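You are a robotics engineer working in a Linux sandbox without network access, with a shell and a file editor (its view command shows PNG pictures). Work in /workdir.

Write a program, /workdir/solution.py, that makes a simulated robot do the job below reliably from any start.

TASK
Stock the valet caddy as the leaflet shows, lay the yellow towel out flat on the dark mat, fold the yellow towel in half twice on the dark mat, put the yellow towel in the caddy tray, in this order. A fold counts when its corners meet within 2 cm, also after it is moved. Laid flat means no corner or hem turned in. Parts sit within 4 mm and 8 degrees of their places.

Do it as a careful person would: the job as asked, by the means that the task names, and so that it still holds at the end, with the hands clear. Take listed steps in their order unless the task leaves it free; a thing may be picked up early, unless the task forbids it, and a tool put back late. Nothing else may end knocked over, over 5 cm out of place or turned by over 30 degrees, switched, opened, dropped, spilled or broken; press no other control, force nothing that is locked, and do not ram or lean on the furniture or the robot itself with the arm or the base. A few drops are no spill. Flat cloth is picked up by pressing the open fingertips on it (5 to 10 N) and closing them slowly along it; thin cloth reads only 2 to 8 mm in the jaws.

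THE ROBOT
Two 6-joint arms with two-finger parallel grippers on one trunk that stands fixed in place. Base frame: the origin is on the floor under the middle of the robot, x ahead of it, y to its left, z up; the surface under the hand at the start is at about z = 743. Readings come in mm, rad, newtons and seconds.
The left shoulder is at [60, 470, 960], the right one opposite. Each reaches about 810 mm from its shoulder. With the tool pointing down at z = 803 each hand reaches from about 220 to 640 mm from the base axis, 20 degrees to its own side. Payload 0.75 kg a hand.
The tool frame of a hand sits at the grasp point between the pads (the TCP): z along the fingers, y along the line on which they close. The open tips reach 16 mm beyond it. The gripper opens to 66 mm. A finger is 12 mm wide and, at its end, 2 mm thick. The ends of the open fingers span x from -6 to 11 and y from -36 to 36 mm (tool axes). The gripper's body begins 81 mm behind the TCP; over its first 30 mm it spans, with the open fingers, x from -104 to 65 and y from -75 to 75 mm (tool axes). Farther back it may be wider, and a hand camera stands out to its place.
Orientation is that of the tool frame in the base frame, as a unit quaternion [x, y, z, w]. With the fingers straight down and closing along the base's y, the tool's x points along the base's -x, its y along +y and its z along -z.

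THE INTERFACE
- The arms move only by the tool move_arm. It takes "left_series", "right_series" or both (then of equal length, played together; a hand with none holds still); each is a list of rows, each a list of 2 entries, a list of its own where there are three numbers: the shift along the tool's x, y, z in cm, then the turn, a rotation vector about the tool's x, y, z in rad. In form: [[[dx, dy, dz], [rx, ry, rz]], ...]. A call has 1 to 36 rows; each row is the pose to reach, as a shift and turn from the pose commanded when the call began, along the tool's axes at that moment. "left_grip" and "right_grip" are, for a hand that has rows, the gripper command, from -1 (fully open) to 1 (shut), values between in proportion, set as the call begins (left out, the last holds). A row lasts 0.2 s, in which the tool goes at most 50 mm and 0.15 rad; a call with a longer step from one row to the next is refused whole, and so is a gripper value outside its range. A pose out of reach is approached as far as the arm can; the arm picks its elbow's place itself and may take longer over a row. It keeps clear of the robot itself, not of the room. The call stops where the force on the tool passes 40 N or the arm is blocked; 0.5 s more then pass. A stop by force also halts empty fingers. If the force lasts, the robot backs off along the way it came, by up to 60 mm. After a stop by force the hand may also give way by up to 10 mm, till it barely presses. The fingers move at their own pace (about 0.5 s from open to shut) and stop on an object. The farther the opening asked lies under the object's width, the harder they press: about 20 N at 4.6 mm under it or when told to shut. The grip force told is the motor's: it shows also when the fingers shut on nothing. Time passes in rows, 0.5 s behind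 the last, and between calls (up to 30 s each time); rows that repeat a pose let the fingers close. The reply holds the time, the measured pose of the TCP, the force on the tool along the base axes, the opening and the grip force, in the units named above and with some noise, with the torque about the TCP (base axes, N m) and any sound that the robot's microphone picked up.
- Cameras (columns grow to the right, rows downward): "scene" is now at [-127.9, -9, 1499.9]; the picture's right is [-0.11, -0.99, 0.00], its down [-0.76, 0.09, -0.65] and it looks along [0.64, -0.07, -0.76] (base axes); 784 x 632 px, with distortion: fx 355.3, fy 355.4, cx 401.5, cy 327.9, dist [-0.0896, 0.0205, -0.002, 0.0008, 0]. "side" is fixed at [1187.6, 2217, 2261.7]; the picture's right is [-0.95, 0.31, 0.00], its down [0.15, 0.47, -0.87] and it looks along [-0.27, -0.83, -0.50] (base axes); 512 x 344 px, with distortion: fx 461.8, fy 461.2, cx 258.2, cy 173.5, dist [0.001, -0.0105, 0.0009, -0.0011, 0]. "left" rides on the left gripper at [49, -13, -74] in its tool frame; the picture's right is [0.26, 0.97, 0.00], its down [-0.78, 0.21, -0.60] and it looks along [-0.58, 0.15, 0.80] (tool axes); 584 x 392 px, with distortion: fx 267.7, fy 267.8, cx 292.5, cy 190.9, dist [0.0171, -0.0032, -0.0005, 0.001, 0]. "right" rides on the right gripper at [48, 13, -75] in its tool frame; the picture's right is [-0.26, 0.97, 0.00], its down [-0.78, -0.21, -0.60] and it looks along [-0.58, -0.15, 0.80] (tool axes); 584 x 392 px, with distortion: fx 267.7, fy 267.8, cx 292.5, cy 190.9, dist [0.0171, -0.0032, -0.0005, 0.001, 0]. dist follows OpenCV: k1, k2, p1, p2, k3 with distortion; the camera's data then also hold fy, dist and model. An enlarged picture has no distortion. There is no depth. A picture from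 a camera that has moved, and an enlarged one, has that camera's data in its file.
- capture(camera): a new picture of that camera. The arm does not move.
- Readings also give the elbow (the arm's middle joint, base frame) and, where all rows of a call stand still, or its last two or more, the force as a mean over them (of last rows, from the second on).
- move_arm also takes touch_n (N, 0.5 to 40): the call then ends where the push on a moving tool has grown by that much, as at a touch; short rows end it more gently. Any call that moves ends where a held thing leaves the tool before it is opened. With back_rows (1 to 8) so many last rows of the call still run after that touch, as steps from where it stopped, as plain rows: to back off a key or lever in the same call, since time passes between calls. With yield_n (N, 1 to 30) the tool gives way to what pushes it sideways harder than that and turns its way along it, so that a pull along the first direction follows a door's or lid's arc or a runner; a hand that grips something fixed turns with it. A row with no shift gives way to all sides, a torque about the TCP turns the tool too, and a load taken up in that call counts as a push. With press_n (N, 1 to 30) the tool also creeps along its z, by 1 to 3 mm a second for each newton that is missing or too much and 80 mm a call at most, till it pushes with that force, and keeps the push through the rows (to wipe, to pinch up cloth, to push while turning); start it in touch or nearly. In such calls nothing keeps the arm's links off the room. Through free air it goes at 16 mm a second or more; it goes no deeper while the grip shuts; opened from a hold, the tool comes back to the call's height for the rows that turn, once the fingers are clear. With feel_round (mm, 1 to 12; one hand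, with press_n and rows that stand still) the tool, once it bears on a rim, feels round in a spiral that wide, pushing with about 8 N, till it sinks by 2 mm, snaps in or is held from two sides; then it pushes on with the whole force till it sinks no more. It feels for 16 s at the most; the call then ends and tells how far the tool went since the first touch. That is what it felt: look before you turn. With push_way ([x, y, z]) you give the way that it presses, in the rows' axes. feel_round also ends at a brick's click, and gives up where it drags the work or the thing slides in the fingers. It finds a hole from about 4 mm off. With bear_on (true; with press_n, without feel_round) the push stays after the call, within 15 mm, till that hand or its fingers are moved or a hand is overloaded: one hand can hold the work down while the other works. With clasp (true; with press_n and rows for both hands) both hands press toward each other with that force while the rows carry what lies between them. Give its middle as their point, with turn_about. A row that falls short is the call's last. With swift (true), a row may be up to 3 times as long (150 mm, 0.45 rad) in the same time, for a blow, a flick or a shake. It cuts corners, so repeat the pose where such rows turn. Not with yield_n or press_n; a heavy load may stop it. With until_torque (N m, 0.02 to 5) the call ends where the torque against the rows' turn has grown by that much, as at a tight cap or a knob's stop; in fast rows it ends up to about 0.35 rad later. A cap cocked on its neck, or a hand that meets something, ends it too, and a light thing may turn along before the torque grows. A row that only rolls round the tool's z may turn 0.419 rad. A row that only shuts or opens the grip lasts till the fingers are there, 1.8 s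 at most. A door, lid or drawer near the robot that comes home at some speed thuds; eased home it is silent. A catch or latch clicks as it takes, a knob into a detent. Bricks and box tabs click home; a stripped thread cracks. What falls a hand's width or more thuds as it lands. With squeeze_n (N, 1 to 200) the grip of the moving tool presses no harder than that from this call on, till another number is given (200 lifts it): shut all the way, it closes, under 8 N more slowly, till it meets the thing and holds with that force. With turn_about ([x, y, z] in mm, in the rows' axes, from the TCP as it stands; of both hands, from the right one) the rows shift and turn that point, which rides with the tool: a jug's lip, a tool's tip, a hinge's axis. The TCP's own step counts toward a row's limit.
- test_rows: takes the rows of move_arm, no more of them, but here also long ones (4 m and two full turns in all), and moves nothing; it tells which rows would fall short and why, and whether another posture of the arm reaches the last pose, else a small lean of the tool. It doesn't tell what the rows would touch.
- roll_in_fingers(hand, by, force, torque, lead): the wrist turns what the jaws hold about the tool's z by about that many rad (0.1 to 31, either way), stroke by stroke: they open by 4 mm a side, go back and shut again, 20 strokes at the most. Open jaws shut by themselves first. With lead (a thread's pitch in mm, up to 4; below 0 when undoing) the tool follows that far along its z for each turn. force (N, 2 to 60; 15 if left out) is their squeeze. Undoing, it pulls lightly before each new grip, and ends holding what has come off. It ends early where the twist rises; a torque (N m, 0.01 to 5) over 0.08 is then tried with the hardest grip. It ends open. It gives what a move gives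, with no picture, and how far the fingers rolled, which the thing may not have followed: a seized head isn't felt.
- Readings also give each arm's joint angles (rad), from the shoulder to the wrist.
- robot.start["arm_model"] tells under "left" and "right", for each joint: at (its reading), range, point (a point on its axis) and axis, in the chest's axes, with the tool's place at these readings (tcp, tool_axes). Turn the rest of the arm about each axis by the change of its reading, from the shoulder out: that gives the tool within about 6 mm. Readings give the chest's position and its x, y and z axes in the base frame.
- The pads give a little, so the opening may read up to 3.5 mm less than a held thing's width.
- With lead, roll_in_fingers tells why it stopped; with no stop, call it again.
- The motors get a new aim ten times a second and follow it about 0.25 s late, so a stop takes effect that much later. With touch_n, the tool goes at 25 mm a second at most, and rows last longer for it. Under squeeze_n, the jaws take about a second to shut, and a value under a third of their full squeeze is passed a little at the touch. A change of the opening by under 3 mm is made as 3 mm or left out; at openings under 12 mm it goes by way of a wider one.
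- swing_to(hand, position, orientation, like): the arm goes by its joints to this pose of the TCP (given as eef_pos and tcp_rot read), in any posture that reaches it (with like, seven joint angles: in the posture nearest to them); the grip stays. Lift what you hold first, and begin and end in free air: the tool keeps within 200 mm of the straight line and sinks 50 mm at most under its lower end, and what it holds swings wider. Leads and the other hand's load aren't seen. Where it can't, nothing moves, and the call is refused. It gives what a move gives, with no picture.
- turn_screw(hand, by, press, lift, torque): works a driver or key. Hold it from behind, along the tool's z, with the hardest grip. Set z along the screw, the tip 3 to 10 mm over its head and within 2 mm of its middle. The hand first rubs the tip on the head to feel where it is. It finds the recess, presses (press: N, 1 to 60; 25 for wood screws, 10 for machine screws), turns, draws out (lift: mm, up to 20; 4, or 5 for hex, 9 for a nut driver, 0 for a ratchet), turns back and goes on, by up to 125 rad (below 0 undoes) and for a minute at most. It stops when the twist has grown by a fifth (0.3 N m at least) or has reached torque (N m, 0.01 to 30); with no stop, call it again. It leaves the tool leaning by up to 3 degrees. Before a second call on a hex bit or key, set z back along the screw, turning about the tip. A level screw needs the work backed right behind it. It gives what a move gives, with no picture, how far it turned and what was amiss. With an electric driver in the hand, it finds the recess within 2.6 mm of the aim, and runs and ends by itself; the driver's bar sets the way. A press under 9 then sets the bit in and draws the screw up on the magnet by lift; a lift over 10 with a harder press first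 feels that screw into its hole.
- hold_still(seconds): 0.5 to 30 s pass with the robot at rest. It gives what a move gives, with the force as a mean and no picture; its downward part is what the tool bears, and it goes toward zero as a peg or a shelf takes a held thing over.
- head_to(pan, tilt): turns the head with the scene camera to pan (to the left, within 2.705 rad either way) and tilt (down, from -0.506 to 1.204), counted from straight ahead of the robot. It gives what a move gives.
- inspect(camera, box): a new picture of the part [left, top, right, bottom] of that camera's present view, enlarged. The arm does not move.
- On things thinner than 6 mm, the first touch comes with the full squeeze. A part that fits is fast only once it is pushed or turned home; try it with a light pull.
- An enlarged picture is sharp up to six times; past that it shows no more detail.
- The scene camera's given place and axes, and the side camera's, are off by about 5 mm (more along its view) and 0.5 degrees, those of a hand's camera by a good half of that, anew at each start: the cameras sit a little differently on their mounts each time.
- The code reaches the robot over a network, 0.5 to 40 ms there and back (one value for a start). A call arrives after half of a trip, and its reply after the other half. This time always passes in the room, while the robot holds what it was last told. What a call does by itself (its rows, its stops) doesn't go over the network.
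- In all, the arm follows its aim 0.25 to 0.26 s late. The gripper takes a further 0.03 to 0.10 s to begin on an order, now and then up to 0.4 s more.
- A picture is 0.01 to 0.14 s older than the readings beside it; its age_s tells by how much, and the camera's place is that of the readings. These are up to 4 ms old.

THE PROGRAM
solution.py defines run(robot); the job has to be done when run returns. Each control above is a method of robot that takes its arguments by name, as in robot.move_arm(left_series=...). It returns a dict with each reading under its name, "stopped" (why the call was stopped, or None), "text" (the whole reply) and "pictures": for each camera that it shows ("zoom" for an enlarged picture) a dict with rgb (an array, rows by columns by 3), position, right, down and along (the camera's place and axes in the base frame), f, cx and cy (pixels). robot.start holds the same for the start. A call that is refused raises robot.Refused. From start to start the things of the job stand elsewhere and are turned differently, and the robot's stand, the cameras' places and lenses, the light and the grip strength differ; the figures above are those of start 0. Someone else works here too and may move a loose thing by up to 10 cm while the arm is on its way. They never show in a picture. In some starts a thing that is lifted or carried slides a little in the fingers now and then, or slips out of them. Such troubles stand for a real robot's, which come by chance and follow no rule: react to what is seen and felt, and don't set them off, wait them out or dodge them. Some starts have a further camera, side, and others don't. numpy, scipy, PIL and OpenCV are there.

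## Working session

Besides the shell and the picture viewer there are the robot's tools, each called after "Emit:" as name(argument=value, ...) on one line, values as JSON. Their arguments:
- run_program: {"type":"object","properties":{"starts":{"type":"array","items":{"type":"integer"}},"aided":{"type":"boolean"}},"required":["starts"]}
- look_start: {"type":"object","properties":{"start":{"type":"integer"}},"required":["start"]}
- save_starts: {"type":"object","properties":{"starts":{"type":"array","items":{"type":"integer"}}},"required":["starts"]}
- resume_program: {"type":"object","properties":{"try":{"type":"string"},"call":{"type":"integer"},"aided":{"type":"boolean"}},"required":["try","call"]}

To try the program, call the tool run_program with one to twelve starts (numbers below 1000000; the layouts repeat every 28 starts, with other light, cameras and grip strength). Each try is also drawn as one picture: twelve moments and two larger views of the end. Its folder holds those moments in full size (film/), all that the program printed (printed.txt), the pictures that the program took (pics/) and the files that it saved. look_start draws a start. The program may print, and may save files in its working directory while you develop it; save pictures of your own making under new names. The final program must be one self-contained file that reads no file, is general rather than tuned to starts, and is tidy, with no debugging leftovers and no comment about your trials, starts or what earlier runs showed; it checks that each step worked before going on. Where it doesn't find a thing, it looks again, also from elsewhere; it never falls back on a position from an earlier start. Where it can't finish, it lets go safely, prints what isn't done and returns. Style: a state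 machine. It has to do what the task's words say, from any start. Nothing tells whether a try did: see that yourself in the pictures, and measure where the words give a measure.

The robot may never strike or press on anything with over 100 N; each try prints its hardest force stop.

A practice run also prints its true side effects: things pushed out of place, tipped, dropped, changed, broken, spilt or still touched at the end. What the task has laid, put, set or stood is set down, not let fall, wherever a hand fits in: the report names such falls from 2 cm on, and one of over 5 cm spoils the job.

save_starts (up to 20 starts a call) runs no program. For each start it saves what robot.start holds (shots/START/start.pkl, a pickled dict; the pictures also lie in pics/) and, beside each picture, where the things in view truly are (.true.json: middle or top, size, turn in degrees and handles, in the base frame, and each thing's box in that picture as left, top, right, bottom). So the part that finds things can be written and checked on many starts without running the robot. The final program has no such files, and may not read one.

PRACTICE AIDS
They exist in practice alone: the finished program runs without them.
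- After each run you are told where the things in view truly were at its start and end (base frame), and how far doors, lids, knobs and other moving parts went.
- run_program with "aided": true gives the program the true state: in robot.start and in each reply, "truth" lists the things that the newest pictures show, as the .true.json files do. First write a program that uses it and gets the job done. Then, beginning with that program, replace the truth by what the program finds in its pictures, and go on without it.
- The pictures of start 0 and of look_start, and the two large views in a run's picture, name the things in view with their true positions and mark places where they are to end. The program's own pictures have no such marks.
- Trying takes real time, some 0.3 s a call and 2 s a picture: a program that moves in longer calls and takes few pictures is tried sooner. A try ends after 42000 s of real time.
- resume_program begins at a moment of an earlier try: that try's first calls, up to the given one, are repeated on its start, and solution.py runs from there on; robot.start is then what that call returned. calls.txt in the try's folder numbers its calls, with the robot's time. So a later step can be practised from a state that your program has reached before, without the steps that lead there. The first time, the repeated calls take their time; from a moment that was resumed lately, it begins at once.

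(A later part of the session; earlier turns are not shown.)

Emit:
run_program(starts=[308,309,311,312,314,317,318,321,324,327,330,332], aided=true)

```text
start 308: the program ran to its end; ended at 1426 s after 829 calls; force stops 0; side effects: none; picture: runs/114_start308/film.png
truly, at the start (base frame, mm): valet caddy middle [484.0, -532.0, 760.0], turned 27.0 degrees; glass cleaner bottle middle [378.0, 299.0, 800.0], turned 156.0 degrees; wax bottle middle [512.0, 391.0, 800.0], turned -160.0 degrees; wheel cleaner bottle middle [388.0, 218.0, 800.0], turned -94.0 degrees; touch-up paint stick middle [352.0, 128.0, 782.0], turned 45.0 degrees; lacquer stick middle [385.0, 359.0, 782.0], turned -57.0 degrees; door seal stick middle [309.0, 306.0, 782.0], turned 166.0 degrees; lock oil stick middle [405.0, 160.0, 782.0], turned -21.0 degrees; yellow towel middle [598.0, 225.0, 760.0], its own corners [[612.0, 260.0, 741.0], [672.0, 174.0, 741.0], [700.0, 210.0, 757.0], [453.0, 243.0, 741.0]], 25% lying open; dark mat top [485.0, -110.0, 743.0], turned -90.0 degrees; caddy tray top [511.0, -585.0, 744.0], turned 27.0 degrees
truly, at the end (base frame, mm): valet caddy middle [484.0, -532.0, 760.0], turned 27.0 degrees; glass cleaner bottle middle [366.0, -449.0, 808.0], turned -3.0 degrees; wax bottle middle [425.0, -419.0, 808.0], turned 92.0 degrees; wheel cleaner bottle middle [487.0, -388.0, 808.0], turned -48.0 degrees; touch-up paint stick middle [384.0, -505.0, 790.0], turned 19.0 degrees; lacquer stick middle [429.0, -484.0, 790.0], turned 137.0 degrees; door seal stick middle [475.0, -459.0, 790.0], turned 161.0 degrees; lock oil stick middle [521.0, -437.0, 790.0], turned 14.0 degrees; yellow towel middle [425.0, -69.0, 747.0],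 its own corners [[280.0, 77.0, 746.0], [302.0, -231.0, 749.0], [593.0, -203.0, 754.0], [511.0, 93.0, 744.0]], 81% lying open; dark mat top [485.0, -110.0, 743.0], turned -90.0 degrees; caddy tray top [511.0, -585.0, 744.0], turned 27.0 degrees

start 309: the program ran to its end; ended at 1764 s after 1040 calls; force stops 0; side effects: none; picture: runs/114_start309/film.png
truly, at the start (base frame, mm): valet caddy middle [439.0, -522.0, 760.0], turned 40.0 degrees; glass cleaner bottle middle [367.0, 435.0, 800.0], turned 121.0 degrees; wax bottle middle [318.0, 204.0, 800.0], turned -105.0 degrees; wheel cleaner bottle middle [328.0, 309.0, 800.0], turned -101.0 degrees; touch-up paint stick middle [248.0, 214.0, 782.0], turned -25.0 degrees; lacquer stick middle [327.0, 373.0, 782.0], turned 0.0 degrees; door seal stick middle [234.0, 355.0, 782.0], turned 169.0 degrees; lock oil stick middle [272.0, 308.0, 782.0], turned 165.0 degrees; yellow towel middle [555.0, 270.0, 762.0], its own corners [[553.0, 299.0, 741.0], [642.0, 264.0, 749.0], [637.0, 253.0, 774.0], [411.0, 285.0, 743.0]], 24% lying open; dark mat top [435.0, -60.0, 743.0], turned -90.0 degrees; caddy tray top [477.0, -567.0, 744.0], turned 40.0 degrees
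truly, at the end (base frame, mm): valet caddy middle [439.0, -522.0, 760.0], turned 40.0 degrees; glass cleaner bottle middle [305.0, -467.0, 808.0], turned -5.0 degrees; wax bottle middle [358.0, -425.0, 808.0], turned -78.0 degrees; wheel cleaner bottle middle [410.0, -381.0, 808.0], turned 62.0 degrees; touch-up paint stick middle [336.0, -519.0, 790.0], turned 51.0 degrees; lacquer stick middle [377.0, -486.0, 790.0], turned -145.0 degrees; door seal stick middle [416.0, -453.0, 790.0], turned 178.0 degrees; lock oil stick middle [454.0, -421.0, 790.0], turned -103.0 degrees; yellow towel middle [368.0, -4.0, 753.0], its own corners [[427.0, 103.0, 752.0], [340.0, 28.0, 757.0], [332.0, 75.0, 746.0], [359.0, -49.0, 762.0]], 25% lying open; dark mat top [435.0, -60.0, 743.0], turned -90.0 degrees; caddy tray top [477.0, -567.0, 744.0], turned 40.0 degrees

start 311: the program ran to its end; ended at 1422 s after 897 calls; force stops 0; side effects: none; picture: runs/114_start311/film.png
truly, at the start (base frame, mm): valet caddy middle [388.0, -419.0, 760.0], turned -96.0 degrees; glass cleaner bottle middle [223.0, 265.0, 800.0], turned 141.0 degrees; wax bottle middle [310.0, 257.0, 800.0], turned -130.0 degrees; wheel cleaner bottle middle [218.0, 481.0, 800.0], turned -55.0 degrees; touch-up paint stick middle [288.0, 331.0, 782.0], turned -143.0 degrees; lacquer stick middle [192.0, 346.0, 782.0], turned 170.0 degrees; door seal stick middle [320.0, 520.0, 782.0], turned -83.0 degrees; lock oil stick middle [383.0, 431.0, 782.0], turned 105.0 degrees; yellow towel middle [491.0, 307.0, 760.0], its own corners [[504.0, 342.0, 741.0], [582.0, 278.0, 774.0], [580.0, 320.0, 769.0], [343.0, 269.0, 742.0]], 28% lying open; dark mat top [385.0, -10.0,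 743.0], turned -90.0 degrees; caddy tray top [329.0, -413.0, 744.0], turned -96.0 degrees
truly, at the end (base frame, mm): valet caddy middle [388.0, -419.0, 760.0], turned -96.0 degrees; glass cleaner bottle middle [520.0, -364.0, 808.0], turned -33.0 degrees; wax bottle middle [515.0, -430.0, 808.0], turned 165.0 degrees; wheel cleaner bottle middle [507.0, -498.0, 808.0], turned -130.0 degrees; touch-up paint stick middle [463.0, -350.0, 790.0], turned 115.0 degrees; lacquer stick middle [459.0, -400.0, 790.0], turned 67.0 degrees; door seal stick middle [454.0, -451.0, 790.0], turned 135.0 degrees; lock oil stick middle [448.0, -502.0, 790.0], turned -19.0 degrees; yellow towel middle [471.0, 70.0, 749.0], its own corners [[530.0, -145.0, 761.0], [382.0, 82.0, 749.0], [517.0, 261.0, 741.0], [341.0, 55.0, 759.0]], 43% lying open; dark mat top [385.0, -10.0, 743.0], turned -90.0 degrees; caddy tray top [329.0, -413.0, 744.0], turned -96.0 degrees; valet leaflet middle [777.0, -117.0, 873.0], turned -90.0 degrees

start 312: the program ran to its end; ended at 1611 s after 950 calls; force stops 0; side effects: none; picture: runs/114_start312/film.png
truly, at the start (base frame, mm): valet caddy middle [420.0, -564.0, 760.0], turned -47.0 degrees; glass cleaner bottle middle [329.0, 307.0, 800.0], turned -85.0 degrees; wax bottle middle [303.0, 135.0, 800.0], turned -50.0 degrees; wheel cleaner bottle middle [309.0, 224.0, 800.0], turned -102.0 degrees; touch-up paint stick middle [435.0, 355.0, 782.0], turned 176.0 degrees; lacquer stick middle [310.0, 398.0, 782.0], turned 10.0 degrees; door seal stick middle [240.0, 232.0, 782.0], turned -13.0 degrees; lock oil stick middle [396.0, 410.0, 782.0], turned -148.0 degrees; yellow towel middle [501.0, 238.0, 758.0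], its own corners [[481.0, 268.0, 742.0], [577.0, 173.0, 762.0], [555.0, 165.0, 769.0], [373.0, 314.0, 741.0]], 31% lying open; dark mat top [435.0, -110.0, 743.0], turned -90.0 degrees; caddy tray top [377.0, -605.0, 744.0], turned -47.0 degrees
truly, at the end (base frame, mm): valet caddy middle [420.0, -564.0, 760.0], turned -47.0 degrees; glass cleaner bottle middle [466.0, -427.0, 808.0], turned 163.0 degrees; wax bottle middle [514.0, -477.0, 808.0], turned 140.0 degrees; wheel cleaner bottle middle [560.0, -527.0, 808.0], turned -153.0 degrees; touch-up paint stick middle [417.0, -461.0, 790.0], turned 103.0 degrees; lacquer stick middle [452.0, -500.0, 790.0], turned -23.0 degrees; door seal stick middle [487.0, -537.0, 790.0], turned -15.0 degrees; lock oil stick middle [522.0, -574.0, 790.0], turned 179.0 degrees; yellow towel middle [431.0, -39.0, 747.0], its own corners [[572.0, 35.0, 752.0], [576.0, 36.0, 744.0], [270.0, 33.0, 745.0], [315.0, 25.0, 746.0]], 49% lying open; dark mat top [435.0, -110.0, 743.0], turned -90.0 degrees; caddy tray top [377.0, -605.0, 744.0], turned -47.0 degrees

start 314: the program ran to its end; ended at 1248 s after 612 calls; force stops 0; side effects: none; picture: runs/114_start314/film.png
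truly, at the start (base frame, mm): valet caddy middle [467.0, -399.0, 760.0], turned -69.0 degrees; glass cleaner bottle middle [425.0, 508.0, 800.0], turned -137.0 degrees; wax bottle middle [380.0, 303.0, 800.0], turned -114.0 degrees; wheel cleaner bottle middle [337.0, 534.0, 800.0], turned 111.0 degrees; touch-up paint stick middle [298.0, 329.0, 782.0], turned 84.0 degrees; lacquer stick middle [251.0, 454.0, 782.0], turned -164.0 degrees; door seal stick middle [250.0, 288.0, 782.0], turned 157.0 degrees; lock oil stick middle [332.0, 416.0, 782.0], turned 85.0 degrees; yellow towel middle [593.0, 409.0, 760.0], its own corners [[589.0, 421.0, 743.0], [666.0, 361.0, 750.0], [615.0, 404.0, 771.0], [452.0, 466.0, 741.0]], 27% lying open; dark mat top [435.0, 40.0, 743.0], turned -90.0 degrees; caddy tray top [411.0, -420.0, 744.0], turned -69.0 degrees
truly, at the end (base frame, mm): valet caddy middle [467.0, -399.0, 760.0], turned -69.0 degrees; glass cleaner bottle middle [561.0, -292.0, 808.0], turned -54.0 degrees; wax bottle middle [585.0, -355.0, 808.0], turned 160.0 degrees; wheel cleaner bottle middle [277.0, 90.0, 764.0], turned 14.0 degrees; touch-up paint stick middle [298.0, 329.0, 782.0], turned 84.0 degrees; lacquer stick middle [251.0, 454.0, 782.0], turned -164.0 degrees; door seal stick middle [250.0, 288.0, 782.0], turned 157.0 degrees; lock oil stick middle [332.0, 416.0, 782.0], turned 85.0 degrees; yellow towel middle [593.0, 409.0, 760.0], its own corners [[589.0, 421.0, 743.0], [666.0, 361.0, 750.0], [615.0, 404.0, 771.0], [452.0, 466.0, 741.0]], 27% lying open; dark mat top [435.0, 40.0, 743.0], turned -90.0 degrees

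start 317: the program ran to its end; ended at 1567 s after 884 calls; force stops 0; side effects: none; picture: runs/114_start317/film.png
truly, at the start (base frame, mm): valet caddy middle [474.0, -373.0, 760.0], turned -56.0 degrees; glass cleaner bottle middle [313.0, 474.0, 800.0], turned -174.0 degrees; wax bottle middle [374.0, 313.0, 800.0], turned -97.0 degrees; wheel cleaner bottle middle [336.0, 559.0, 800.0], turned -101.0 degrees; touch-up paint stick middle [274.0, 347.0, 782.0], turned -16.0 degrees; lacquer stick middle [297.0, 295.0, 782.0], turned -86.0 degrees; door seal stick middle [486.0, 538.0, 782.0], turned -131.0 degrees; lock oil stick middle [337.0, 399.0, 782.0], turned 142.0 degrees; yellow towel middle [581.0, 369.0, 763.0], its own corners [[580.0, 399.0, 741.0], [660.0, 349.0, 741.0], [656.0, 371.0, 770.0], [440.0, 388.0, 743.0]], 24% lying open; dark mat top [435.0, 40.0, 743.0], turned -90.0 degrees; caddy tray top [425.0, -406.0, 744.0], turned -56.0 degrees
truly, at the end (base frame, mm): valet caddy middle [474.0, -373.0, 760.0], turned -56.0 degrees; glass cleaner bottle middle [540.0, -245.0, 808.0], turned -23.0 degrees; wax bottle middle [578.0, -301.0, 808.0], turned -176.0 degrees; wheel cleaner bottle middle [618.0, -356.0, 808.0], turned -142.0 degrees; touch-up paint stick middle [487.0, -272.0, 790.0], turned -147.0 degrees; lacquer stick middle [515.0, -313.0, 790.0], turned -119.0 degrees; door seal stick middle [546.0, -355.0, 790.0], turned 97.0 degrees; lock oil stick middle [574.0, -398.0, 790.0], turned 69.0 degrees; yellow towel middle [468.0, 117.0, 747.0], its own corners [[483.0, 325.0, 760.0], [307.0, 83.0, 744.0], [542.0, -104.0, 755.0], [391.0, 136.0, 759.0]], 56% lying open; dark mat top [435.0,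 40.0, 743.0], turned -90.0 degrees; caddy tray top [425.0, -406.0, 744.0], turned -56.0 degrees; valet leaflet middle [810.0, -125.0, 873.0], turned -91.0 degrees

start 318: the program ran to its end; ended at 1557 s after 948 calls; force stops 0; side effects: none; picture: runs/114_start318/film.png
truly, at the start (base frame, mm): valet caddy middle [502.0, -479.0, 760.0], turned -169.0 degrees; glass cleaner bottle middle [393.0, 438.0, 800.0], turned -73.0 degrees; wax bottle middle [359.0, 197.0, 800.0], turned -104.0 degrees; wheel cleaner bottle middle [327.0, 273.0, 800.0], turned -110.0 degrees; touch-up paint stick middle [303.0, 379.0, 782.0], turned -118.0 degrees; lacquer stick middle [279.0, 164.0, 782.0], turned 142.0 degrees; door seal stick middle [555.0, 165.0, 782.0], turned 46.0 degrees; lock oil stick middle [241.0, 288.0, 782.0], turned -48.0 degrees; yellow towel middle [543.0, 358.0, 758.0], its own corners [[552.0, 365.0, 742.0], [621.0, 284.0, 762.0], [581.0, 283.0, 757.0], [409.0, 425.0, 741.0]], 30% lying open; dark mat top [435.0, -60.0, 743.0], turned -90.0 degrees; caddy tray top [491.0, -421.0, 744.0], turned -169.0 degrees
truly, at the end (base frame, mm): valet caddy middle [502.0, -479.0, 760.0], turned -169.0 degrees; glass cleaner bottle middle [592.0, -592.0, 808.0], turned 19.0 degrees; wax bottle middle [525.0, -604.0, 808.0], turned 45.0 degrees; wheel cleaner bottle middle [459.0, -616.0, 808.0], turned 141.0 degrees; touch-up paint stick middle [591.0, -531.0, 790.0], turned 10.0 degrees; lacquer stick middle [540.0, -543.0, 790.0], turned -4.0 degrees; door seal stick middle [491.0, -552.0, 790.0], turned -96.0 degrees; lock oil stick middle [440.0, -560.0, 790.0], turned -127.0 degrees; yellow towel middle [454.0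, -428.0, 761.0], its own corners [[503.0, -375.0, 745.0], [519.0, -346.0, 745.0], [361.0, -460.0, 744.0], [492.0, -379.0, 745.0]], 27% lying open; dark mat top [435.0, -60.0, 743.0], turned -90.0 degrees; caddy tray top [491.0, -421.0, 744.0], turned -169.0 degrees; valet leaflet middle [775.0, -269.0, 873.0], turned -97.0 degrees

start 321: the program ran to its end; ended at 1482 s after 887 calls; force stops 0; side effects: none; picture: runs/114_start321/film.png
truly, at the start (base frame, mm): valet caddy middle [350.0, -482.0, 760.0], turned 6.0 degrees; glass cleaner bottle middle [272.0, 342.0, 800.0], turned -94.0 degrees; wax bottle middle [360.0, 210.0, 800.0], turned 155.0 degrees; wheel cleaner bottle middle [410.0, 448.0, 800.0], turned 47.0 degrees; touch-up paint stick middle [240.0, 403.0, 782.0], turned 166.0 degrees; lacquer stick middle [335.0, 344.0, 782.0], turned -30.0 degrees; door seal stick middle [299.0, 216.0, 782.0], turned 44.0 degrees; lock oil stick middle [335.0, 411.0, 782.0], turned 80.0 degrees; yellow towel middle [571.0, 299.0, 755.0], its own corners [[570.0, 306.0, 741.0], [650.0, 271.0, 741.0], [536.0, 232.0, 763.0], [431.0, 387.0, 741.0]], 31% lying open; dark mat top [435.0, -60.0, 743.0], turned -90.0 degrees; caddy tray top [356.0, -541.0, 744.0], turned 6.0 degrees; valet leaflet middle [812.0, -260.0, 873.0], turned -90.0 degrees
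truly, at the end (base frame, mm): valet caddy middle [350.0, -482.0, 760.0], turned 6.0 degrees; glass cleaner bottle middle [269.0, -364.0, 808.0], turned -178.0 degrees; wax bottle middle [337.0, -355.0, 808.0], turned 85.0 degrees; wheel cleaner bottle middle [404.0, -349.0, 808.0], turned 78.0 degrees; touch-up paint stick middle [266.0, -422.0, 790.0], turned -177.0 degrees; lacquer stick middle [318.0, -416.0, 790.0], turned -30.0 degrees; door seal stick middle [368.0, -411.0, 790.0], turned 66.0 degrees; lock oil stick middle [418.0, -407.0, 790.0], turned 110.0 degrees; yellow towel middle [334.0, -55.0, 752.0], its own corners [[536.0, -91.0, 754.0], [272.0, -122.0, 760.0], [268.0, 31.0, 744.0], [251.0, -205.0, 746.0]], 44% lying open; dark mat top [435.0, -60.0, 743.0], turned -90.0 degrees; caddy tray top [356.0, -541.0, 744.0], turned 6.0 degrees

start 324: the program ran to its end; ended at 1400 s after 808 calls; force stops 0; side effects: none; picture: runs/114_start324/film.png
truly, at the start (base frame, mm): valet caddy middle [397.0, -395.0, 760.0], turned 7.0 degrees; glass cleaner bottle middle [378.0, 518.0, 800.0], turned -16.0 degrees; wax bottle middle [248.0, 299.0, 800.0], turned -114.0 degrees; wheel cleaner bottle middle [346.0, 345.0, 800.0], turned -91.0 degrees; touch-up paint stick middle [412.0, 302.0, 782.0], turned -93.0 degrees; lacquer stick middle [311.0, 466.0, 782.0], turned -4.0 degrees; door seal stick middle [314.0, 421.0, 782.0], turned 164.0 degrees; lock oil stick middle [254.0, 441.0, 782.0], turned 134.0 degrees; yellow towel middle [534.0, 409.0, 758.0], its own corners [[505.0, 413.0, 741.0], [608.0, 319.0, 742.0], [596.0, 358.0, 744.0], [392.0, 442.0, 741.0]], 28% lying open; dark mat top [435.0, 40.0, 743.0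], turned -90.0 degrees; caddy tray top [404.0, -454.0, 744.0], turned 7.0 degrees; valet leaflet middle [759.0, -71.0, 873.0], turned -93.0 degrees
truly, at the end (base frame, mm): valet caddy middle [397.0, -395.0, 760.0], turned 7.0 degrees; glass cleaner bottle middle [315.0, -277.0, 808.0], turned -122.0 degrees; wax bottle middle [381.0, -269.0, 808.0], turned -175.0 degrees; wheel cleaner bottle middle [450.0, -261.0, 808.0], turned -37.0 degrees; touch-up paint stick middle [312.0, -337.0, 790.0], turned -112.0 degrees; lacquer stick middle [364.0, -330.0, 790.0], turned -39.0 degrees; door seal stick middle [414.0, -324.0, 790.0], turned 12.0 degrees; lock oil stick middle [465.0, -318.0, 790.0], turned 150.0 degrees; yellow towel middle [496.0, 116.0, 751.0], its own corners [[392.0, 48.0, 756.0], [485.0, 276.0, 748.0], [385.0, 136.0, 749.0], [517.0, -62.0, 753.0]], 43% lying open; dark mat top [435.0, 40.0, 743.0], turned -90.0 degrees; caddy tray top [404.0, -454.0, 744.0], turned 7.0 degrees; valet leaflet middle [759.0, -71.0, 873.0], turned -93.0 degrees

start 327: the program ran to its end; ended at 1232 s after 726 calls; force stops 0; side effects: none; picture: runs/114_start327/film.png
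truly, at the start (base frame, mm): valet caddy middle [394.0, -407.0, 760.0], turned 88.0 degrees; glass cleaner bottle middle [368.0, 267.0, 800.0], turned -125.0 degrees; wax bottle middle [517.0, 468.0, 800.0], turned -104.0 degrees; wheel cleaner bottle middle [398.0, 511.0, 800.0], turned -166.0 degrees; touch-up paint stick middle [316.0, 440.0, 782.0], turned 60.0 degrees; lacquer stick middle [269.0, 238.0, 782.0], turned -70.0 degrees; door seal stick middle [329.0, 363.0, 782.0], turned -35.0 degrees; lock oil stick middle [248.0, 300.0, 782.0], turned -169.0 degrees; yellow towel middle [554.0, 319.0, 761.0], its own corners [[557.0, 332.0, 741.0], [646.0, 289.0, 757.0], [552.0, 248.0, 761.0], [417.0, 368.0, 741.0]], 29% lying open; dark mat top [435.0, -10.0, 743.0], turned -90.0 degrees; caddy tray top [453.0, -408.0, 744.0], turned 88.0 degrees
truly, at the end (base frame, mm): valet caddy middle [394.0, -407.0, 760.0], turned 88.0 degrees; glass cleaner bottle middle [264.0, -471.0, 808.0], turned -160.0 degrees; wax bottle middle [266.0, -404.0, 808.0], turned 156.0 degrees; wheel cleaner bottle middle [268.0, -335.0, 808.0], turned -1.0 degrees; touch-up paint stick middle [324.0, -481.0, 790.0], turned 72.0 degrees; lacquer stick middle [325.0, -430.0, 790.0], turned -148.0 degrees; door seal stick middle [326.0, -379.0, 790.0], turned -114.0 degrees; lock oil stick middle [327.0, -328.0, 790.0], turned -48.0 degrees; yellow towel middle [392.0, -53.0, 746.0], its own corners [[247.0, -194.0, 744.0], [475.0, -176.0, 774.0], [554.0, 77.0, 744.0], [252.0, 104.0, 762.0]], 90% lying open; dark mat top [435.0, -10.0, 743.0], turned -90.0 degrees; caddy tray top [453.0, -408.0, 744.0], turned 88.0 degrees; valet leaflet middle [805.0, -171.0, 873.0], turned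 -91.0 degrees

start 330: the program ran to its end; ended at 1419 s after 839 calls; force stops 0; side effects: none; picture: runs/114_start330/film.png
truly, at the start (base frame, mm): valet caddy middle [368.0, -381.0, 760.0], turned 96.0 degrees; glass cleaner bottle middle [381.0, 509.0, 800.0], turned -90.0 degrees; wax bottle middle [316.0, 302.0, 800.0], turned -78.0 degrees; wheel cleaner bottle middle [267.0, 369.0, 800.0], turned -158.0 degrees; touch-up paint stick middle [245.0, 478.0, 782.0], turned 22.0 degrees; lacquer stick middle [320.0, 549.0, 782.0], turned 67.0 degrees; door seal stick middle [235.0, 297.0, 782.0], turned -115.0 degrees; lock oil stick middle [242.0, 551.0, 782.0], turned 16.0 degrees; yellow towel middle [487.0, 389.0, 760.0], its own corners [[457.0, 408.0, 742.0], [575.0, 330.0, 754.0], [560.0, 341.0, 775.0], [354.0, 404.0, 742.0]], 23% lying open; dark mat top [385.0, 40.0, 743.0], turned -90.0 degrees; caddy tray top [427.0, -375.0, 744.0], turned 96.0 degrees
truly, at the end (base frame, mm): valet caddy middle [368.0, -381.0, 760.0], turned 96.0 degrees; glass cleaner bottle middle [248.0, -462.0, 808.0], turned -154.0 degrees; wax bottle middle [241.0, -393.0, 808.0], turned -179.0 degrees; wheel cleaner bottle middle [235.0, -326.0, 808.0], turned 80.0 degrees; touch-up paint stick middle [308.0, -464.0, 790.0], turned -31.0 degrees; lacquer stick middle [303.0, -413.0, 790.0], turned -72.0 degrees; door seal stick middle [297.0, -362.0, 790.0], turned 20.0 degrees; lock oil stick middle [293.0, -312.0, 790.0], turned -145.0 degrees; yellow towel middle [480.0, 98.0, 748.0], its own corners [[542.0, 314.0, 750.0], [426.0, 86.0, 751.0], [499.0, -123.0, 759.0], [334.0, 86.0, 744.0]], 45% lying open; dark mat top [385.0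, 40.0, 743.0], turned -90.0 degrees; caddy tray top [427.0, -375.0, 744.0], turned 96.0 degrees; valet leaflet middle [733.0, -43.0, 873.0], turned -95.0 degrees

start 332: the program ran to its end; ended at 1487 s after 876 calls; force stops 0; side effects: none; picture: runs/114_start332/film.png
truly, at the start (base frame, mm): valet caddy middle [471.0, -518.0, 760.0], turned -72.0 degrees; glass cleaner bottle middle [307.0, 288.0, 800.0], turned -118.0 degrees; wax bottle middle [401.0, 147.0, 800.0], turned -83.0 degrees; wheel cleaner bottle middle [386.0, 245.0, 800.0], turned -98.0 degrees; touch-up paint stick middle [372.0, 318.0, 782.0], turned -20.0 degrees; lacquer stick middle [301.0, 156.0, 782.0], turned 11.0 degrees; door seal stick middle [318.0, 346.0, 782.0], turned 81.0 degrees; lock oil stick middle [413.0, 392.0, 782.0], turned -115.0 degrees; yellow towel middle [612.0, 221.0, 757.0], its own corners [[591.0, 235.0, 741.0], [705.0, 181.0, 765.0], [676.0, 187.0, 782.0], [463.0, 279.0, 741.0]], 32% lying open; dark mat top [485.0, -110.0, 743.0], turned -90.0 degrees; caddy tray top [414.0, -536.0, 744.0], turned -72.0 degrees
truly, at the end (base frame, mm): valet caddy middle [470.0, -518.0, 760.0], turned -72.0 degrees; glass cleaner bottle middle [570.0, -415.0, 808.0], turned 31.0 degrees; wax bottle middle [591.0, -480.0, 808.0], turned -171.0 degrees; wheel cleaner bottle middle [611.0, -544.0, 808.0], turned 105.0 degrees; touch-up paint stick middle [512.0, -425.0, 790.0], turned -171.0 degrees; lacquer stick middle [527.0, -473.0, 790.0], turned -45.0 degrees; door seal stick middle [543.0, -522.0, 790.0], turned 30.0 degrees; lock oil stick middle [558.0, -570.0, 790.0], turned -159.0 degrees; yellow towel middle [416.0,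 -68.0, 748.0], its own corners [[584.0, -215.0, 744.0], [319.0, -210.0, 744.0], [284.0, 93.0, 748.0], [538.0, 57.0, 744.0]], 79% lying open; dark mat top [485.0, -110.0, 743.0], turned -90.0 degrees; caddy tray top [414.0, -536.0, 744.0], turned -72.0 degrees
```

```bash
cd /workdir; python3 dev/sq.py 114 | cut -c1-900; python3 dev/uv.py 114 | cut -c1-220
```

```text
308 D O D !by a corner D !catch the towel D !by a corner D !catch the towel D !it was laid D !catch the towel D O D !by a corner D !catch the towel D !it was laid D O 829:81 3021r
309 D O 448:86 D !catch the towel 471:85 S 511:86 S 551:98 T !the towel's hem 583:98 S 623:100 T !the towel's hem 655:99 S 693:98 T 731:100 D !catch the towel 757:98 D O 847:95 F1 F2 ST !476. -161. 915.] 3185r
311 D !catch the towel D !catch the towel D !catch the towel D O 675:90 D O 768:88 D !towel stands out D !towel stands out 2991r
312 D O 451:82 D O 554:95 F1 F2 ST !448. -178. 915.] D O 799:72 D O 885:88 F1 3279r
314 !in the fingers !where it was !in the fingers !in the fingers !in the fingers !in the fingers !in the fingers !in the fingers !in the fingers !in the fingers !in the fingers !in the fingers !where it was 1249r
317 D !out of reach D !catch the towel D !catch the towel D O 570:86 D !out of reach D !out of reach D O D !catch the towel D !catch the towel D !out of reach 884:56 3264r
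318 D O 451:80 D O 553:82 D !catch the towel 575:82 S !out of reach 586:82 S !out of reach 597:82 S !out of reach 608:82 S !out of reach 619:82 D O 716:95 F1 F2 ST C 2945r
321 !in its hole D !catch the towel D O 602:94 D !towel stands out D !towel stands out D !towel stands out D O 3126r
324 D O 458:96 D O 553:69 D !by a corner D !out of reach D O D !catch the towel 2934r
327 D !catch the towel D !it was laid D !279. 211. 1188.] D !it was laid D O 535:86 D !catch the towel D O 703:90 D !catch the towel 726:90 2471r
330 D !catch the towel 431:66 D !473. -8. 1188.] 452:66 D !catch the towel D O D O 716:77 D !out of reach 779:56 D !out of reach 2957r
332 D !catch the towel D O 533:98 F1 F2 ST C D D !by a corner D O 876:79 3001r
   <pinch 90 44.00> 
   <pinch 90 34.00> 
   <pinch 90 34.00> 
   <pinch 90 34.00> 
   <pinch 90 34.00> 
   <pinch 90 34.00> 
   <pinch 90 34.00> 
   <pinch 90 34.00> 
   <pinch 45 38.00> 
   <pinch 45 38.00> 
   <pinch 45 38.00> 
   <pinch 45 38.00>
   <pinch 90 34.00> 
   <pinch 45 38.00> 
   <pinch 45 38.00> 
   <pinch 45 38.00> 
309@847 fold1 2-1(-30,10,-10) 3-4(0,14,8) turned 2-1(-29,10,-10) 3-4(0,14,9) 
   <match 0 far uv [31.8,-12.1]> dragged 2-1(-3,-6,0) 3-4(1,15,9) matched 2-1(5,-11,-8) 3-4(0,15,9) 
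   <match 0 near uv [0.0,-18.0]> dragged 2-1(5,-11,-8) 3-4(8,-4,12) matched 2-1(5,-11,-8) 3-4(9,-5,9) 
   <match 0 far uv [-6.2,13.7]> dragged 2-1(-5,8,-8) 3-4(14,2,9) matched 2-1(-6,9,-8) 3-4(15,2,9) 
   <match 0 near uv [-18.0,-2.4]> dragged 2-1(-7,9,-9) 3-4(-1,-7,11) matched 2-1(-7,10,-9) 3-4(3,-1,13) 
   <match 0 far uv [8.7,-12.5]> dragged 2-1(-2,2,1) 3-4(3,-1,13) matched 2-1(4,-10,-8) 3-4(4,-1,13) held 2-1(4,-10,-8) 3-4(4,0,19) 
   placed (-6,8,6) (8,-32,33) (1,-28,15) 
   rough (-7,7,6) (12,7,17) (8,-23,21) 
   fold2 (-4,8,0) (15,13,9) (14,-11,20) 
   <rehearse left> 
   held3 (-5,6,6) (7,6,31) (-4,-10,42) !the left hand does not reach [ 476. -161
   <pinch 45 38.00> 
   <pinch 45 38.00> 
   <pinch 45 38.00> 
   <pinch 45 38.00> 
   <pinch 90 44.00> 
   <pinch 90 34.00> 
   <pinch 90 34.00>
   <pinch 90 44.00> 
   <pinch 90 34.00> 
312@554 fold1 2-1(8,-9,0) 3-4(-6,-20,24) turned 2-1(8,-9,0) 3-4(-5,-19,22) 
   <match 1 far uv [-10.0,0.0]> dragged 2-1(-2,-6,4) 3-4(-5,-19,22) matched 2-1(-7,-3,-2) 3-4(-6,-19,23) 
   <match 1 far uv [9.8,0.0]> dragged 2-1(0,2,1) 3-4(-6,-19,23) matched 2-1(0,1,2) 3-4(-6,-19,23) held 2-1(0,1,2) 3-4(-10,-13,20) 
   placed (4,-3,0) (-11,-28,24) (0,-35,3) 
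   rough (5,-3,0) (-4,6,0) (4,-8,20) 
   fold2 (5,-3,0) (-4,7,0) (5,-1,13) 
   <rehearse left> 
   held3 (-1,-7,-4) (-3,6,2) (-1,4,21) !the left hand does not reach [ 448. -178 
   <pinch 45 38.00> 
   <pinch 90 44.00> 
312@885 fold1 2-1(7,11,16) 3-4(-7,-45,2) turned 2-1(7,11,15) 3-4(-8,-45,1) 
   <match 0 far uv [-8.6,-13.5]> dragged 2-1(0,-10,9) 3-4(-8,-45,1) matched 2-1(0,-15,6) 3-4(-8,-45,1) 
   <match 0 far uv [0.0,18.0]> dragged 2-1(-1,-5,9) 3-4(-8,-45,1) matched 2-1(-1,-4,8) 3-4(-8,-45,1)
   <pinch 45 38.00> 
   <pinch 45 38.00> 
   <pinch 45 38.00> 
   <pinch 45 38.00> 
   <pinch 90 44.00> 
   <pinch 90 44.00> 
   <pinch 90 44.00> 
   <pinch 90 34.00> 
   <pinch 90 34.00> 
   <pinch 90 34.00>
   <pinch 90 44.00> 
   <pinch 90 34.00> 
   <pinch 45 38.00> 
   <pinch 45 38.00> 
318@716 fold1 2-1(28,16,1) 3-4(11,26,-5) turned 2-1(27,16,3) 3-4(10,26,-5) 
   <match 0 far uv [-28.5,-19.7]> dragged 2-1(-7,2,17) 3-4(11,26,-5) matched 2-1(-12,2,19) 3-4(11,26,-4) 
   <match 0 near uv [-14.4,-27.7]> dragged 2-1(-11,2,19) 3-4(-11,0,1) matched 2-1(-11,2,19) 3-4(-11,4,-3) 
   <match 0 far uv [14.0,-1.3]> dragged 2-1(1,6,11) 3-4(-11,4,-3) matched 2-1(1,7,9) 3-4(-11,4,-3) 
   <match 0 near uv [13.7,-6.2]> dragged 2-1(1,7,9) 3-4(2,0,1) matched 2-1(1,7,9) 3-4(7,0,1) 
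   <match 0 far uv [0.0,-10.0]> dragged 2-1(0,5,10) 3-4(8,0,1) matched 2-1(2,5,10) 3-4(8,0,1) held 2-1(2,5,10) 3-4(22,-3,-5) 
   placed (-3,4,-2) (5,-13,-8) (-13,-18,7) 
   rough (0,4,-4) (8,-2,7) (-11,-10,-2) 
   fold2 (-3,3,-1) (8,1,4) (1,-9,-2) 
   <rehearse left> 
   held3 (4,4,3) (7,2,8) (-1,-8,2) 
   down (-41,-38,11) (10,36,24) (18,20,31) 
   again (-48,-29,12) (21,27,0) (25,15,9) 
   <stow far> 
   held3 (-41,-37,9) (9,31,0) (17,21,16)
   <pinch 90 34.00> 
   <pinch 90 34.00> 
   <pinch 45 38.00> 
   <pinch 45 38.00> 
   <pinch 45 38.00> 
   <pinch 45 38.00>
   <pinch 45 38.00> 
   <pinch 90 44.00> 
   <pinch 90 34.00> 
   <pinch 90 34.00> 
   <pinch 90 34.00> 
   <pinch 45 38.00>
   <pinch 90 44.00> 
   <pinch 90 44.00> 
   <pinch 90 44.00> 
   <pinch 90 44.00> 
   <pinch 90 44.00> 
   <pinch 90 34.00> 
   <pinch 90 34.00> 
   <pinch 45 38.00>
   <pinch 90 34.00> 
   <pinch 90 34.00> 
   <pinch 90 34.00> 
   <pinch 90 34.00> 
   <pinch 45 38.00> 
   <pinch 90 44.00> 
   <pinch 90 44.00>
   <pinch 45 38.00> 
   <pinch 45 38.00> 
332@533 fold1 2-1(57,-16,-3) 3-4(-36,1,0) turned 2-1(57,-16,-2) 3-4(-36,1,0) 
   <match 1 near uv [38.0,-0.0]> dragged 2-1(58,-16,0) 3-4(-5,1,0) matched 2-1(58,-16,0) 3-4(-5,1,0) held 2-1(58,-16,0) 3-4(-10,-1,11) 
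   placed (-34,7,2) (-18,-33,15) (-9,-30,4) 
   rough (-35,10,1) (-19,1,14) (-12,-17,8) 
   fold2 (-36,11,5) (-21,11,17) (-18,-12,12) 
   <rehearse far> 
   held3 (-38,7,7) (-18,1,17) (-14,-13,6) 
   down (-35,1,0) (-10,42,17) (-10,33,10) 
   again (-38,5,1) (-8,48,10) (-7,31,6) 
   <stow near> 
   held3 (-38,5,0) (-8,48,9) (-7,30,6) 
   in (5,-10,13) (36,-6,14) (39,-28,12) 
   tray (7,-9,11) (38,-6,13) (41,-28,12) 
   x (11,3,11) (20,32,13) (42,26,12) 
   <tidy [-17.3,-29.7]> 
   dragged (6,-6,11) (35,-7,22) (32,-29,25) 
   pulled1 (7,-6,10) (34,-4,15) (31,-19,18) 
   <tidy [-11.0,-20.7]> 
   dragged (7,-5,11) (27,-3,23) (24,-16,27) 
   pulled2 (7,-5,11) (28,0,22) (23,-11,28) 
   <pinch 90 44.00> 
   <pinch 90 44.00> 
   <pinch 90 44.00>
```

```bash
cd /workdir; python3 dev/sq.py 113 | cut -c1-700; diff src_113/70_cloth.py src/70_cloth.py; diff src_113/90_towel_job.py src/90_towel_job.py | head -120
```

```text
283 D O 493:94 S 534:95 T 570:92 S 610:91 S 650:98 T 688:89 S 726:91 D !towel stands out D O 876:78 D O 972:90 S 1009:92 S 1047:96 T !the towel's edge 1079:96 S 1117:93 T 1158:97 S 1195:84 4592r
285 D O 452:90 S 490:96 T !the towel's edge 521:95 S 561:98 T !the towel's edge 587:97 S 628:94 T 666:98 F1 F2 !the towel's edge !hands would meet !hands would meet !hands would meet !hands would meet !hands would meet !hands would meet !hands would meet !hands would meet !hands would meet !hands would meet !hands would meet !hands would meet !hands would meet !hands would meet !hands would meet !hands would meet !hands would meet !hands would meet 2326r
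287 D O 449:98 F1 F2 !the towel's edge D O D O 710:78 D O 799:93 S 839:96 T !the towel's edge 858:94 S 898:97 T !the towel's edge 924:98 S !the towel's edge 957:97 S 997:98 T 1039:87 4029r
288 D O 459:93 S 499:94 S 537:93 S 577:96 T 618:98 S 658:97 T 698:98 F1 F2 ST C D D O D O 1076:92 S 1116:92 S 1156:95 T !the towel's edge 1179:95 S 1219:94 T 1263:92 S 1303:95 4970r
291 D O 448:91 S 486:92 S 524:99 T !the towel's edge 546:98 S 586:96 T !the towel's edge 619:94 S 659:98 T 704:96 D O 792:94 S 832:94 T 875:96 S 913:99 T !the towel's edge 945:99 F1 !is not even D O 1083:97 S 1121:94 T !the towel's edge 1157:95 S 1195:99 T !the towel's edge 1217:97 F1 F2 ST C 5061r
292 D O 446:100 F1 F2 !the towel's edge D !532. -31. 1188.] D !by a corner D O 652:84 S 692:96 T 730:100 F1 F2 ST C D D !catch the towel D O 1091:92 S 1131:93 S 1171:99 T !the towel's edge 1195:99 S 1235:93 4920r
294 D O 459:98 F1 F2 ST C D D !it was laid D O 778:87 S 814:87 S 854:96 T 895:97 S 933:94 S 973:96 T 1014:91 D O 1101:98 S 1141:94 T !the towel's edge 1163:94 S 1203:98 T !the towel's edge 1225:99 S 1263:92 S 1303:96 T 1346:97 F1 !is not even 5241r
298 D O 438:99 F1 F2 ST C D D !towel stands out D O 780:94 S 818:96 T 855:98 F1 F2 !to be seen D O 1024:96 S 1062:95 T 1107:92 S 1148:91 S 1188:98 T 1230:98 F1 F2 !the towel's edge !hands would meet !hands would meet !hands would meet !hands would meet !hands would meet !hands would meet !hands would meet !hands would meet !hands would meet !hands would meet !hands would meet !hands would meet !hands would meet !hands would meet !hands would meet !hands would meet !hands would meet !hands would meet !hands would meet 5085r
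299 D O 445:97 S 483:95 T 523:89 S 561:89 S 601:95 T 640:91 S 678:93 D O 769:94 S 807:94 T 848:96 S 887:92 S 927:95 T !the towel's edge 949:95 S 987:94 D O 1079:92 S 1119:91 S 1157:93 T !the towel's edge 1189:95 S 1229:92 S 1267:93 4986r
300 D O 450:95 S 490:94 T !the towel's edge 510:94 S 550:94 T !the towel's edge 576:94 S 616:94 T 652:98 F1 F2 !the towel's edge D !by a corner D O 850:92 S 890:93 T !the towel's edge 921:96 S 961:95 T !the towel's edge 981:96 S 1021:96 T 1056:98 S 1096:90 D O 1186:96 S 1226:93 T !the towel's edge 1258:94 S 1298:97 T 1334:96 4990r
302 D O 453:87 S !hands would meet 466:87 S !hands would meet 481:87 S 521:89 S 561:98 T 599:98 F1 F2 !the towel's edge D !towel stands out D O 825:86 S 865:92 S 905:98 T 946:98 S 988:95 T !the towel's edge 1008:96 S 1048:94 T !the towel's edge 1081:94 D O 1171:90 S 1211:91 T !the towel's edge 1245:94 S 1285:94 4917r
303 D !by a corner D !out of reach D O 529:88 S 568:90 S 604:95 T 639:98 F1 F2 ST C !in the tray D D !it was laid D !by a corner D !by a corner D O 4024r
5c5,6
< FLAP = 16.0             # the cloth that a pinch leaves beyond its outer fingertip
---
> PINCH_WAY = heading(math.pi / 2)    # a corner pinch closes this way: inward, and along the hem that will be held
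> FLAP = 17.0             # the cloth that it leaves beyond its outer fingertip
8c9
< END_GRASP = 34.0        # so much of the folded towel
---
> END_GRASP = 29.0        # so much of the folded towel
26c27
<     for square in sorted(yaws, key=lambda other: abs(other - yaw)):
---
>     for square in sorted(yaws, key=lambda other: abs(wrap(other - yaw))):
44,48d44
< def beside_corner(point, inward, along_hem):
<     """The middle of a pinch near a corner, which has both fingertips on the cloth."""
<     return point + (FLAP + PINCH_OPENING / 2) * inward + HEM_INSET * along_hem
< 
< 
93c89
<     return 0.9 < arm.width < 24
---
>     return 0.9 < arm.width < 20
121c117
< def scoop_place(arm, held, inward, level, layers, yaw, tilt=0.0, grasp=HEM_GRASP):
---
> def scoop_place(arm, held, inward, level, layers, yaw, tilt=0.0, grasp=HEM_GRASP, more_dip=0.0):
125c121
<                        dip=DIPS[layers])
---
>                        dip=DIPS[layers] + more_dip)
128c124
< def scoop(rig, arm, place, inward, layers, grasp=HEM_GRASP):
---
> def scoop(rig, arm, place, inward, grasp=HEM_GRASP):
136,137d131
<     if not has_cloth(arm):
<         raise Trouble("the fingers did not catch the towel's edge")
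144a139,152
> def drag(rig, arm, point, shift, level):
>     """Presses the fingertips on the top layer and draws it along by a shift."""
>     press_down(rig, arm, pinch_place(arm, point, across(heading(arm.azimuth(point))), level, arm.azimuth(point), stroke=shift), 0.0)
>     goal = arm.place.tip[:2] + shift
>     for lag in (4, 2, 2, 2):
>         rest = goal - arm.place.tip[:2]
>         if rest @ unit(shift) < 2:
>             break
>         rig.press({arm: rest + lag * unit(rest)}, PRESS, rows=5)
>         trace('  drag', shift, goal - arm.place.tip[:2])  # dev
>     towel('dragged'); keep('pressing', rig.look(arm), tip=arm.place.tip)  # dev
>     lift_off(rig, [arm])
> 
> 
192c200,201
<     for opening, slide in ((0.0, 18), (16.0, 9), (32.0, 9), (PINCH_OPENING + 6, 9)):
---
>     for opening in np.linspace(0, PINCH_OPENING + 6, 4):
>         slide = PINCH_OPENING / 6 + 2 if opening else 18
233c242
<     lead(rig, abreast(rig, [lifted], width, heading(way)), speed=110)
---
>     lead(rig, abreast(rig, [lifted], width, heading(way)), tilts=tilts, speed=110)
1a2
> SPREAD_SPOT = np.array([405.0, -50.0])      # and here they reach along its middle, one behind the other
4a6
> STACK_HEM = (FAR_RIGHT, NEAR_RIGHT)
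22,29c24,31
<     def free_near(self, spot, size=SIDE):
<         """The point nearest to a spot at which a hand fits between a square of cloth and the stocked caddy."""
<         return np.array([spot[0], max([spot[1]] + [foot[1] + size / 2 + 126 for _, foot in self.standing()])])
< 
<     def on_mat_near(self, spot, size=SIDE):
<         """The like, for a square that is to lie wholly on the mat."""
<         play = MAT_HALF - size / 2 - [9, 14]
<         return np.clip(self.free_near(spot, size), self.mat.origin - play, self.mat.origin + play)
---
>     def free_near(self, spot, room=SIDE / 2 + 92):
>         """The point nearest to a spot that leaves some room between itself and the stocked caddy."""
>         return np.array([spot[0], max([spot[1]] + [foot[1] + room for _, foot in self.standing()])])
> 
>     def on_mat_near(self, spot):
>         """The like, for the middle of the towel when it is to lie wholly on the mat."""
>         play = MAT_HALF - SIDE / 2 - [9, 12]
>         return np.clip(self.free_near(spot), self.mat.origin - play, self.mat.origin + play)
52c54
<                 and outline.quad()[:, 0].min() > DECK_X + 76):
---
>                 and outline.quad()[:, 0].min() > DECK_X + 58):
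61,62c63,66
<         middle = beside_corner(corner, inward, along)
<         return pinch_place(arm, middle, inward, self.level_at(middle) + 1.5, laid_yaw - turn, stroke=slide)
---
>         way = unit(PINCH_WAY @ [inward, along])
>         middle = corner + FLAP * (inward + along) + PINCH_OPENING / 2 * way
>         place = pinch_place(arm, middle, way, self.level_at(middle) + 1.5, laid_yaw - turn, stroke=slide)
>         return place if place and abs(wrap(place.yaw + turn - laid_yaw)) < 1.2 else None
72c76
<             pinches = ((self.corner_pinch(left, corner.point, inward, along, turn, -0.7 * math.pi, slide), slide) for slide in slides)
---
>             pinches = ((self.corner_pinch(left, corner.point, inward, along, turn, math.pi / 4 - bearing(PINCH_WAY), slide), slide) for slide in slides)
146c150
<         corners = [corner for corner in outline.corners() if 0.72 < length(corner.point - held) / SIDE < 1.06]
---
>         corners = [corner for corner in outline.corners() if 0.66 < length(corner.point - held) / SIDE < 1.02]
153,155c157
<         place, laid_yaw = self.corner_pinch(right, corner.point, inward, along, turn, math.pi / 2), left.place.yaw + math.pi / 4
<         if length(corner.point - held) < 270:
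<             lead(rig, {left: [left.place.tip + 10 * UP]}, tilts={left: 0.5}, speed=10)
---
>         place = self.corner_pinch(right, corner.point, inward, along, turn, bearing(PINCH_WAY) - math.pi / 2)
158c160
<         self.turns = {left: laid_yaw, right: place.yaw + turn}
---
>         self.turns = {left: left.place.yaw + math.pi / 4, right: place.yaw + turn}
163,165c165,168
<         rig, middle = self.rig, self.on_mat_near(EASY_REACH)
<         track = laying(middle - (SIDE / 2 - 54) * AHEAD, -AHEAD, SIDE - 60, 60.0, 22.0)
<         top, width = track[0, 2], min(span(rig), SIDE - 2 * HEM_INSET - 20)
---
>         rig, middle = self.rig, self.on_mat_near(SPREAD_SPOT)
>         depth, inset = FLAP - FRINGE + PINCH_OPENING * PINCH_WAY
>         track = laying(middle - (SIDE / 2 - depth) * AHEAD, -AHEAD, SIDE - depth - 3, 60.0, 22.0)
>         top, width = track[0, 2], min(span(rig), SIDE - 2 * inset - 5)
170c173
<         width = stretch(rig, SIDE - HEM_INSET)
---
>         width = stretch(rig, SIDE - 2 * inset + 26)
173,174c176,177
<         towel('laid2'); trace('span', span(rig), width)  # dev
<         unpinch(rig, {arm: -AHEAD + 0.2 * arm.side * LEFTWARD for arm in rig.arms})
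---
>         towel('laid2'); trace('span', span(rig), width); jaws(rig, rig.left); jaws(rig, rig.right)  # dev
>         unpinch(rig, {arm: PINCH_WAY * [-1, arm.side] - 0.15 * AHEAD for arm in rig.arms})
189c192,194
<             scoop(rig, arm, place, sweep, layers)
---
>             scoop(rig, arm, place, sweep)
>             if not has_cloth(arm):
>                 raise Trouble("the fingers did not catch the towel's hem")
217,218c222
<         return {arm: pinch_place(arm, middle, way, self.level_at(middle) + 1.5, -math.pi / 2)
<                 for arm, middle in zip(self.rig.arms, middles)}
---
>         return {arm: pinch_place(arm, middle, way, CLOTH_Z, -math.pi / 2) for arm, middle in zip(self.rig.arms, middles)}
229c233
<         down with its ends near and far."""
---
>         down with its ends near and far and its open side to the left."""
236c240
<         c = towel('before'); trace('ERR true', np.mean(middles, 0) - c[:, :2].mean(0), corners.mean(0) - c[:, :2].mean(0))  # dev
---
>         c = towel('before'); self.before = c; trace('ERR true', np.mean(middles, 0) - c[:, :2].mean(0), corners.mean(0) - c[:, :2].mean(0), middles)  # dev
238c242
<         end = self.free_near([max(DECK_X + 100, self.mat.origin[0] - MAT_HALF[0]) + SIDE / 2, -105], 2 * HEM_GRASP)
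---
>         end = self.free_near([max(DECK_X + 100, self.mat.origin[0] - MAT_HALF[0] + 32) + SIDE / 2, -105], 152.0)
242c246
<         towel('hung'); trace('ERR end', end)  # dev
---
>         towel('hung'); trace('ERR end', end, rig.left.place.tip, rig.right.place.tip); jaws(rig, rig.left); jaws(rig, rig.right)  # dev
243a248
>         towel('fold1')  # dev
246,247c251,252
<         even = self.seek_towel().measures(np.tile([WHOLE, HALF], 2), 25, 25, 25)
<         trace('FOLD turned', fold_dist(towel('turned'))); examine(self, rig.left, 'strip')  # dev
---
>         even = self.seek_towel().measures(np.tile([WHOLE, HALF], 2), 35, 25, 35)
>         trace('FOLD turned', fold_dist(towel('turned'))); even and match(self)  # dev
255c260
<         rig, places, offsets = self.rig, {}, {}
---
>         rig, (left, right), offsets = self.rig, self.rig.arms, {}
257,264c262,273
<         END_GRASP, INSET = ((28., -22), (33., -36), (28., -36))[VARIANT(self) % 3]; trace('VARIANT grasp', END_GRASP, INSET)  # dev
<         for arm, corner, inset, tilt in zip(rig.arms, corners, (INSET, 18), (0.0, ASIDE)):
<             held = corner + (FRINGE + END_GRASP) * inward + inset * across(inward)
<             places[arm] = scoop_place(arm, held, inward, self.level_at(held), 2, math.pi / 2, tilt, END_GRASP)
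<         hover(rig, places, SCOOP_OPENING)
<         for (arm, place), corner in zip(places.items(), corners):
<             for deeper in (0, 5, 10):
<                 held = scoop(rig, arm, place.shifted(at(deeper / 2 * inward, 0.0)), inward, 2, END_GRASP + deeper)
---
```

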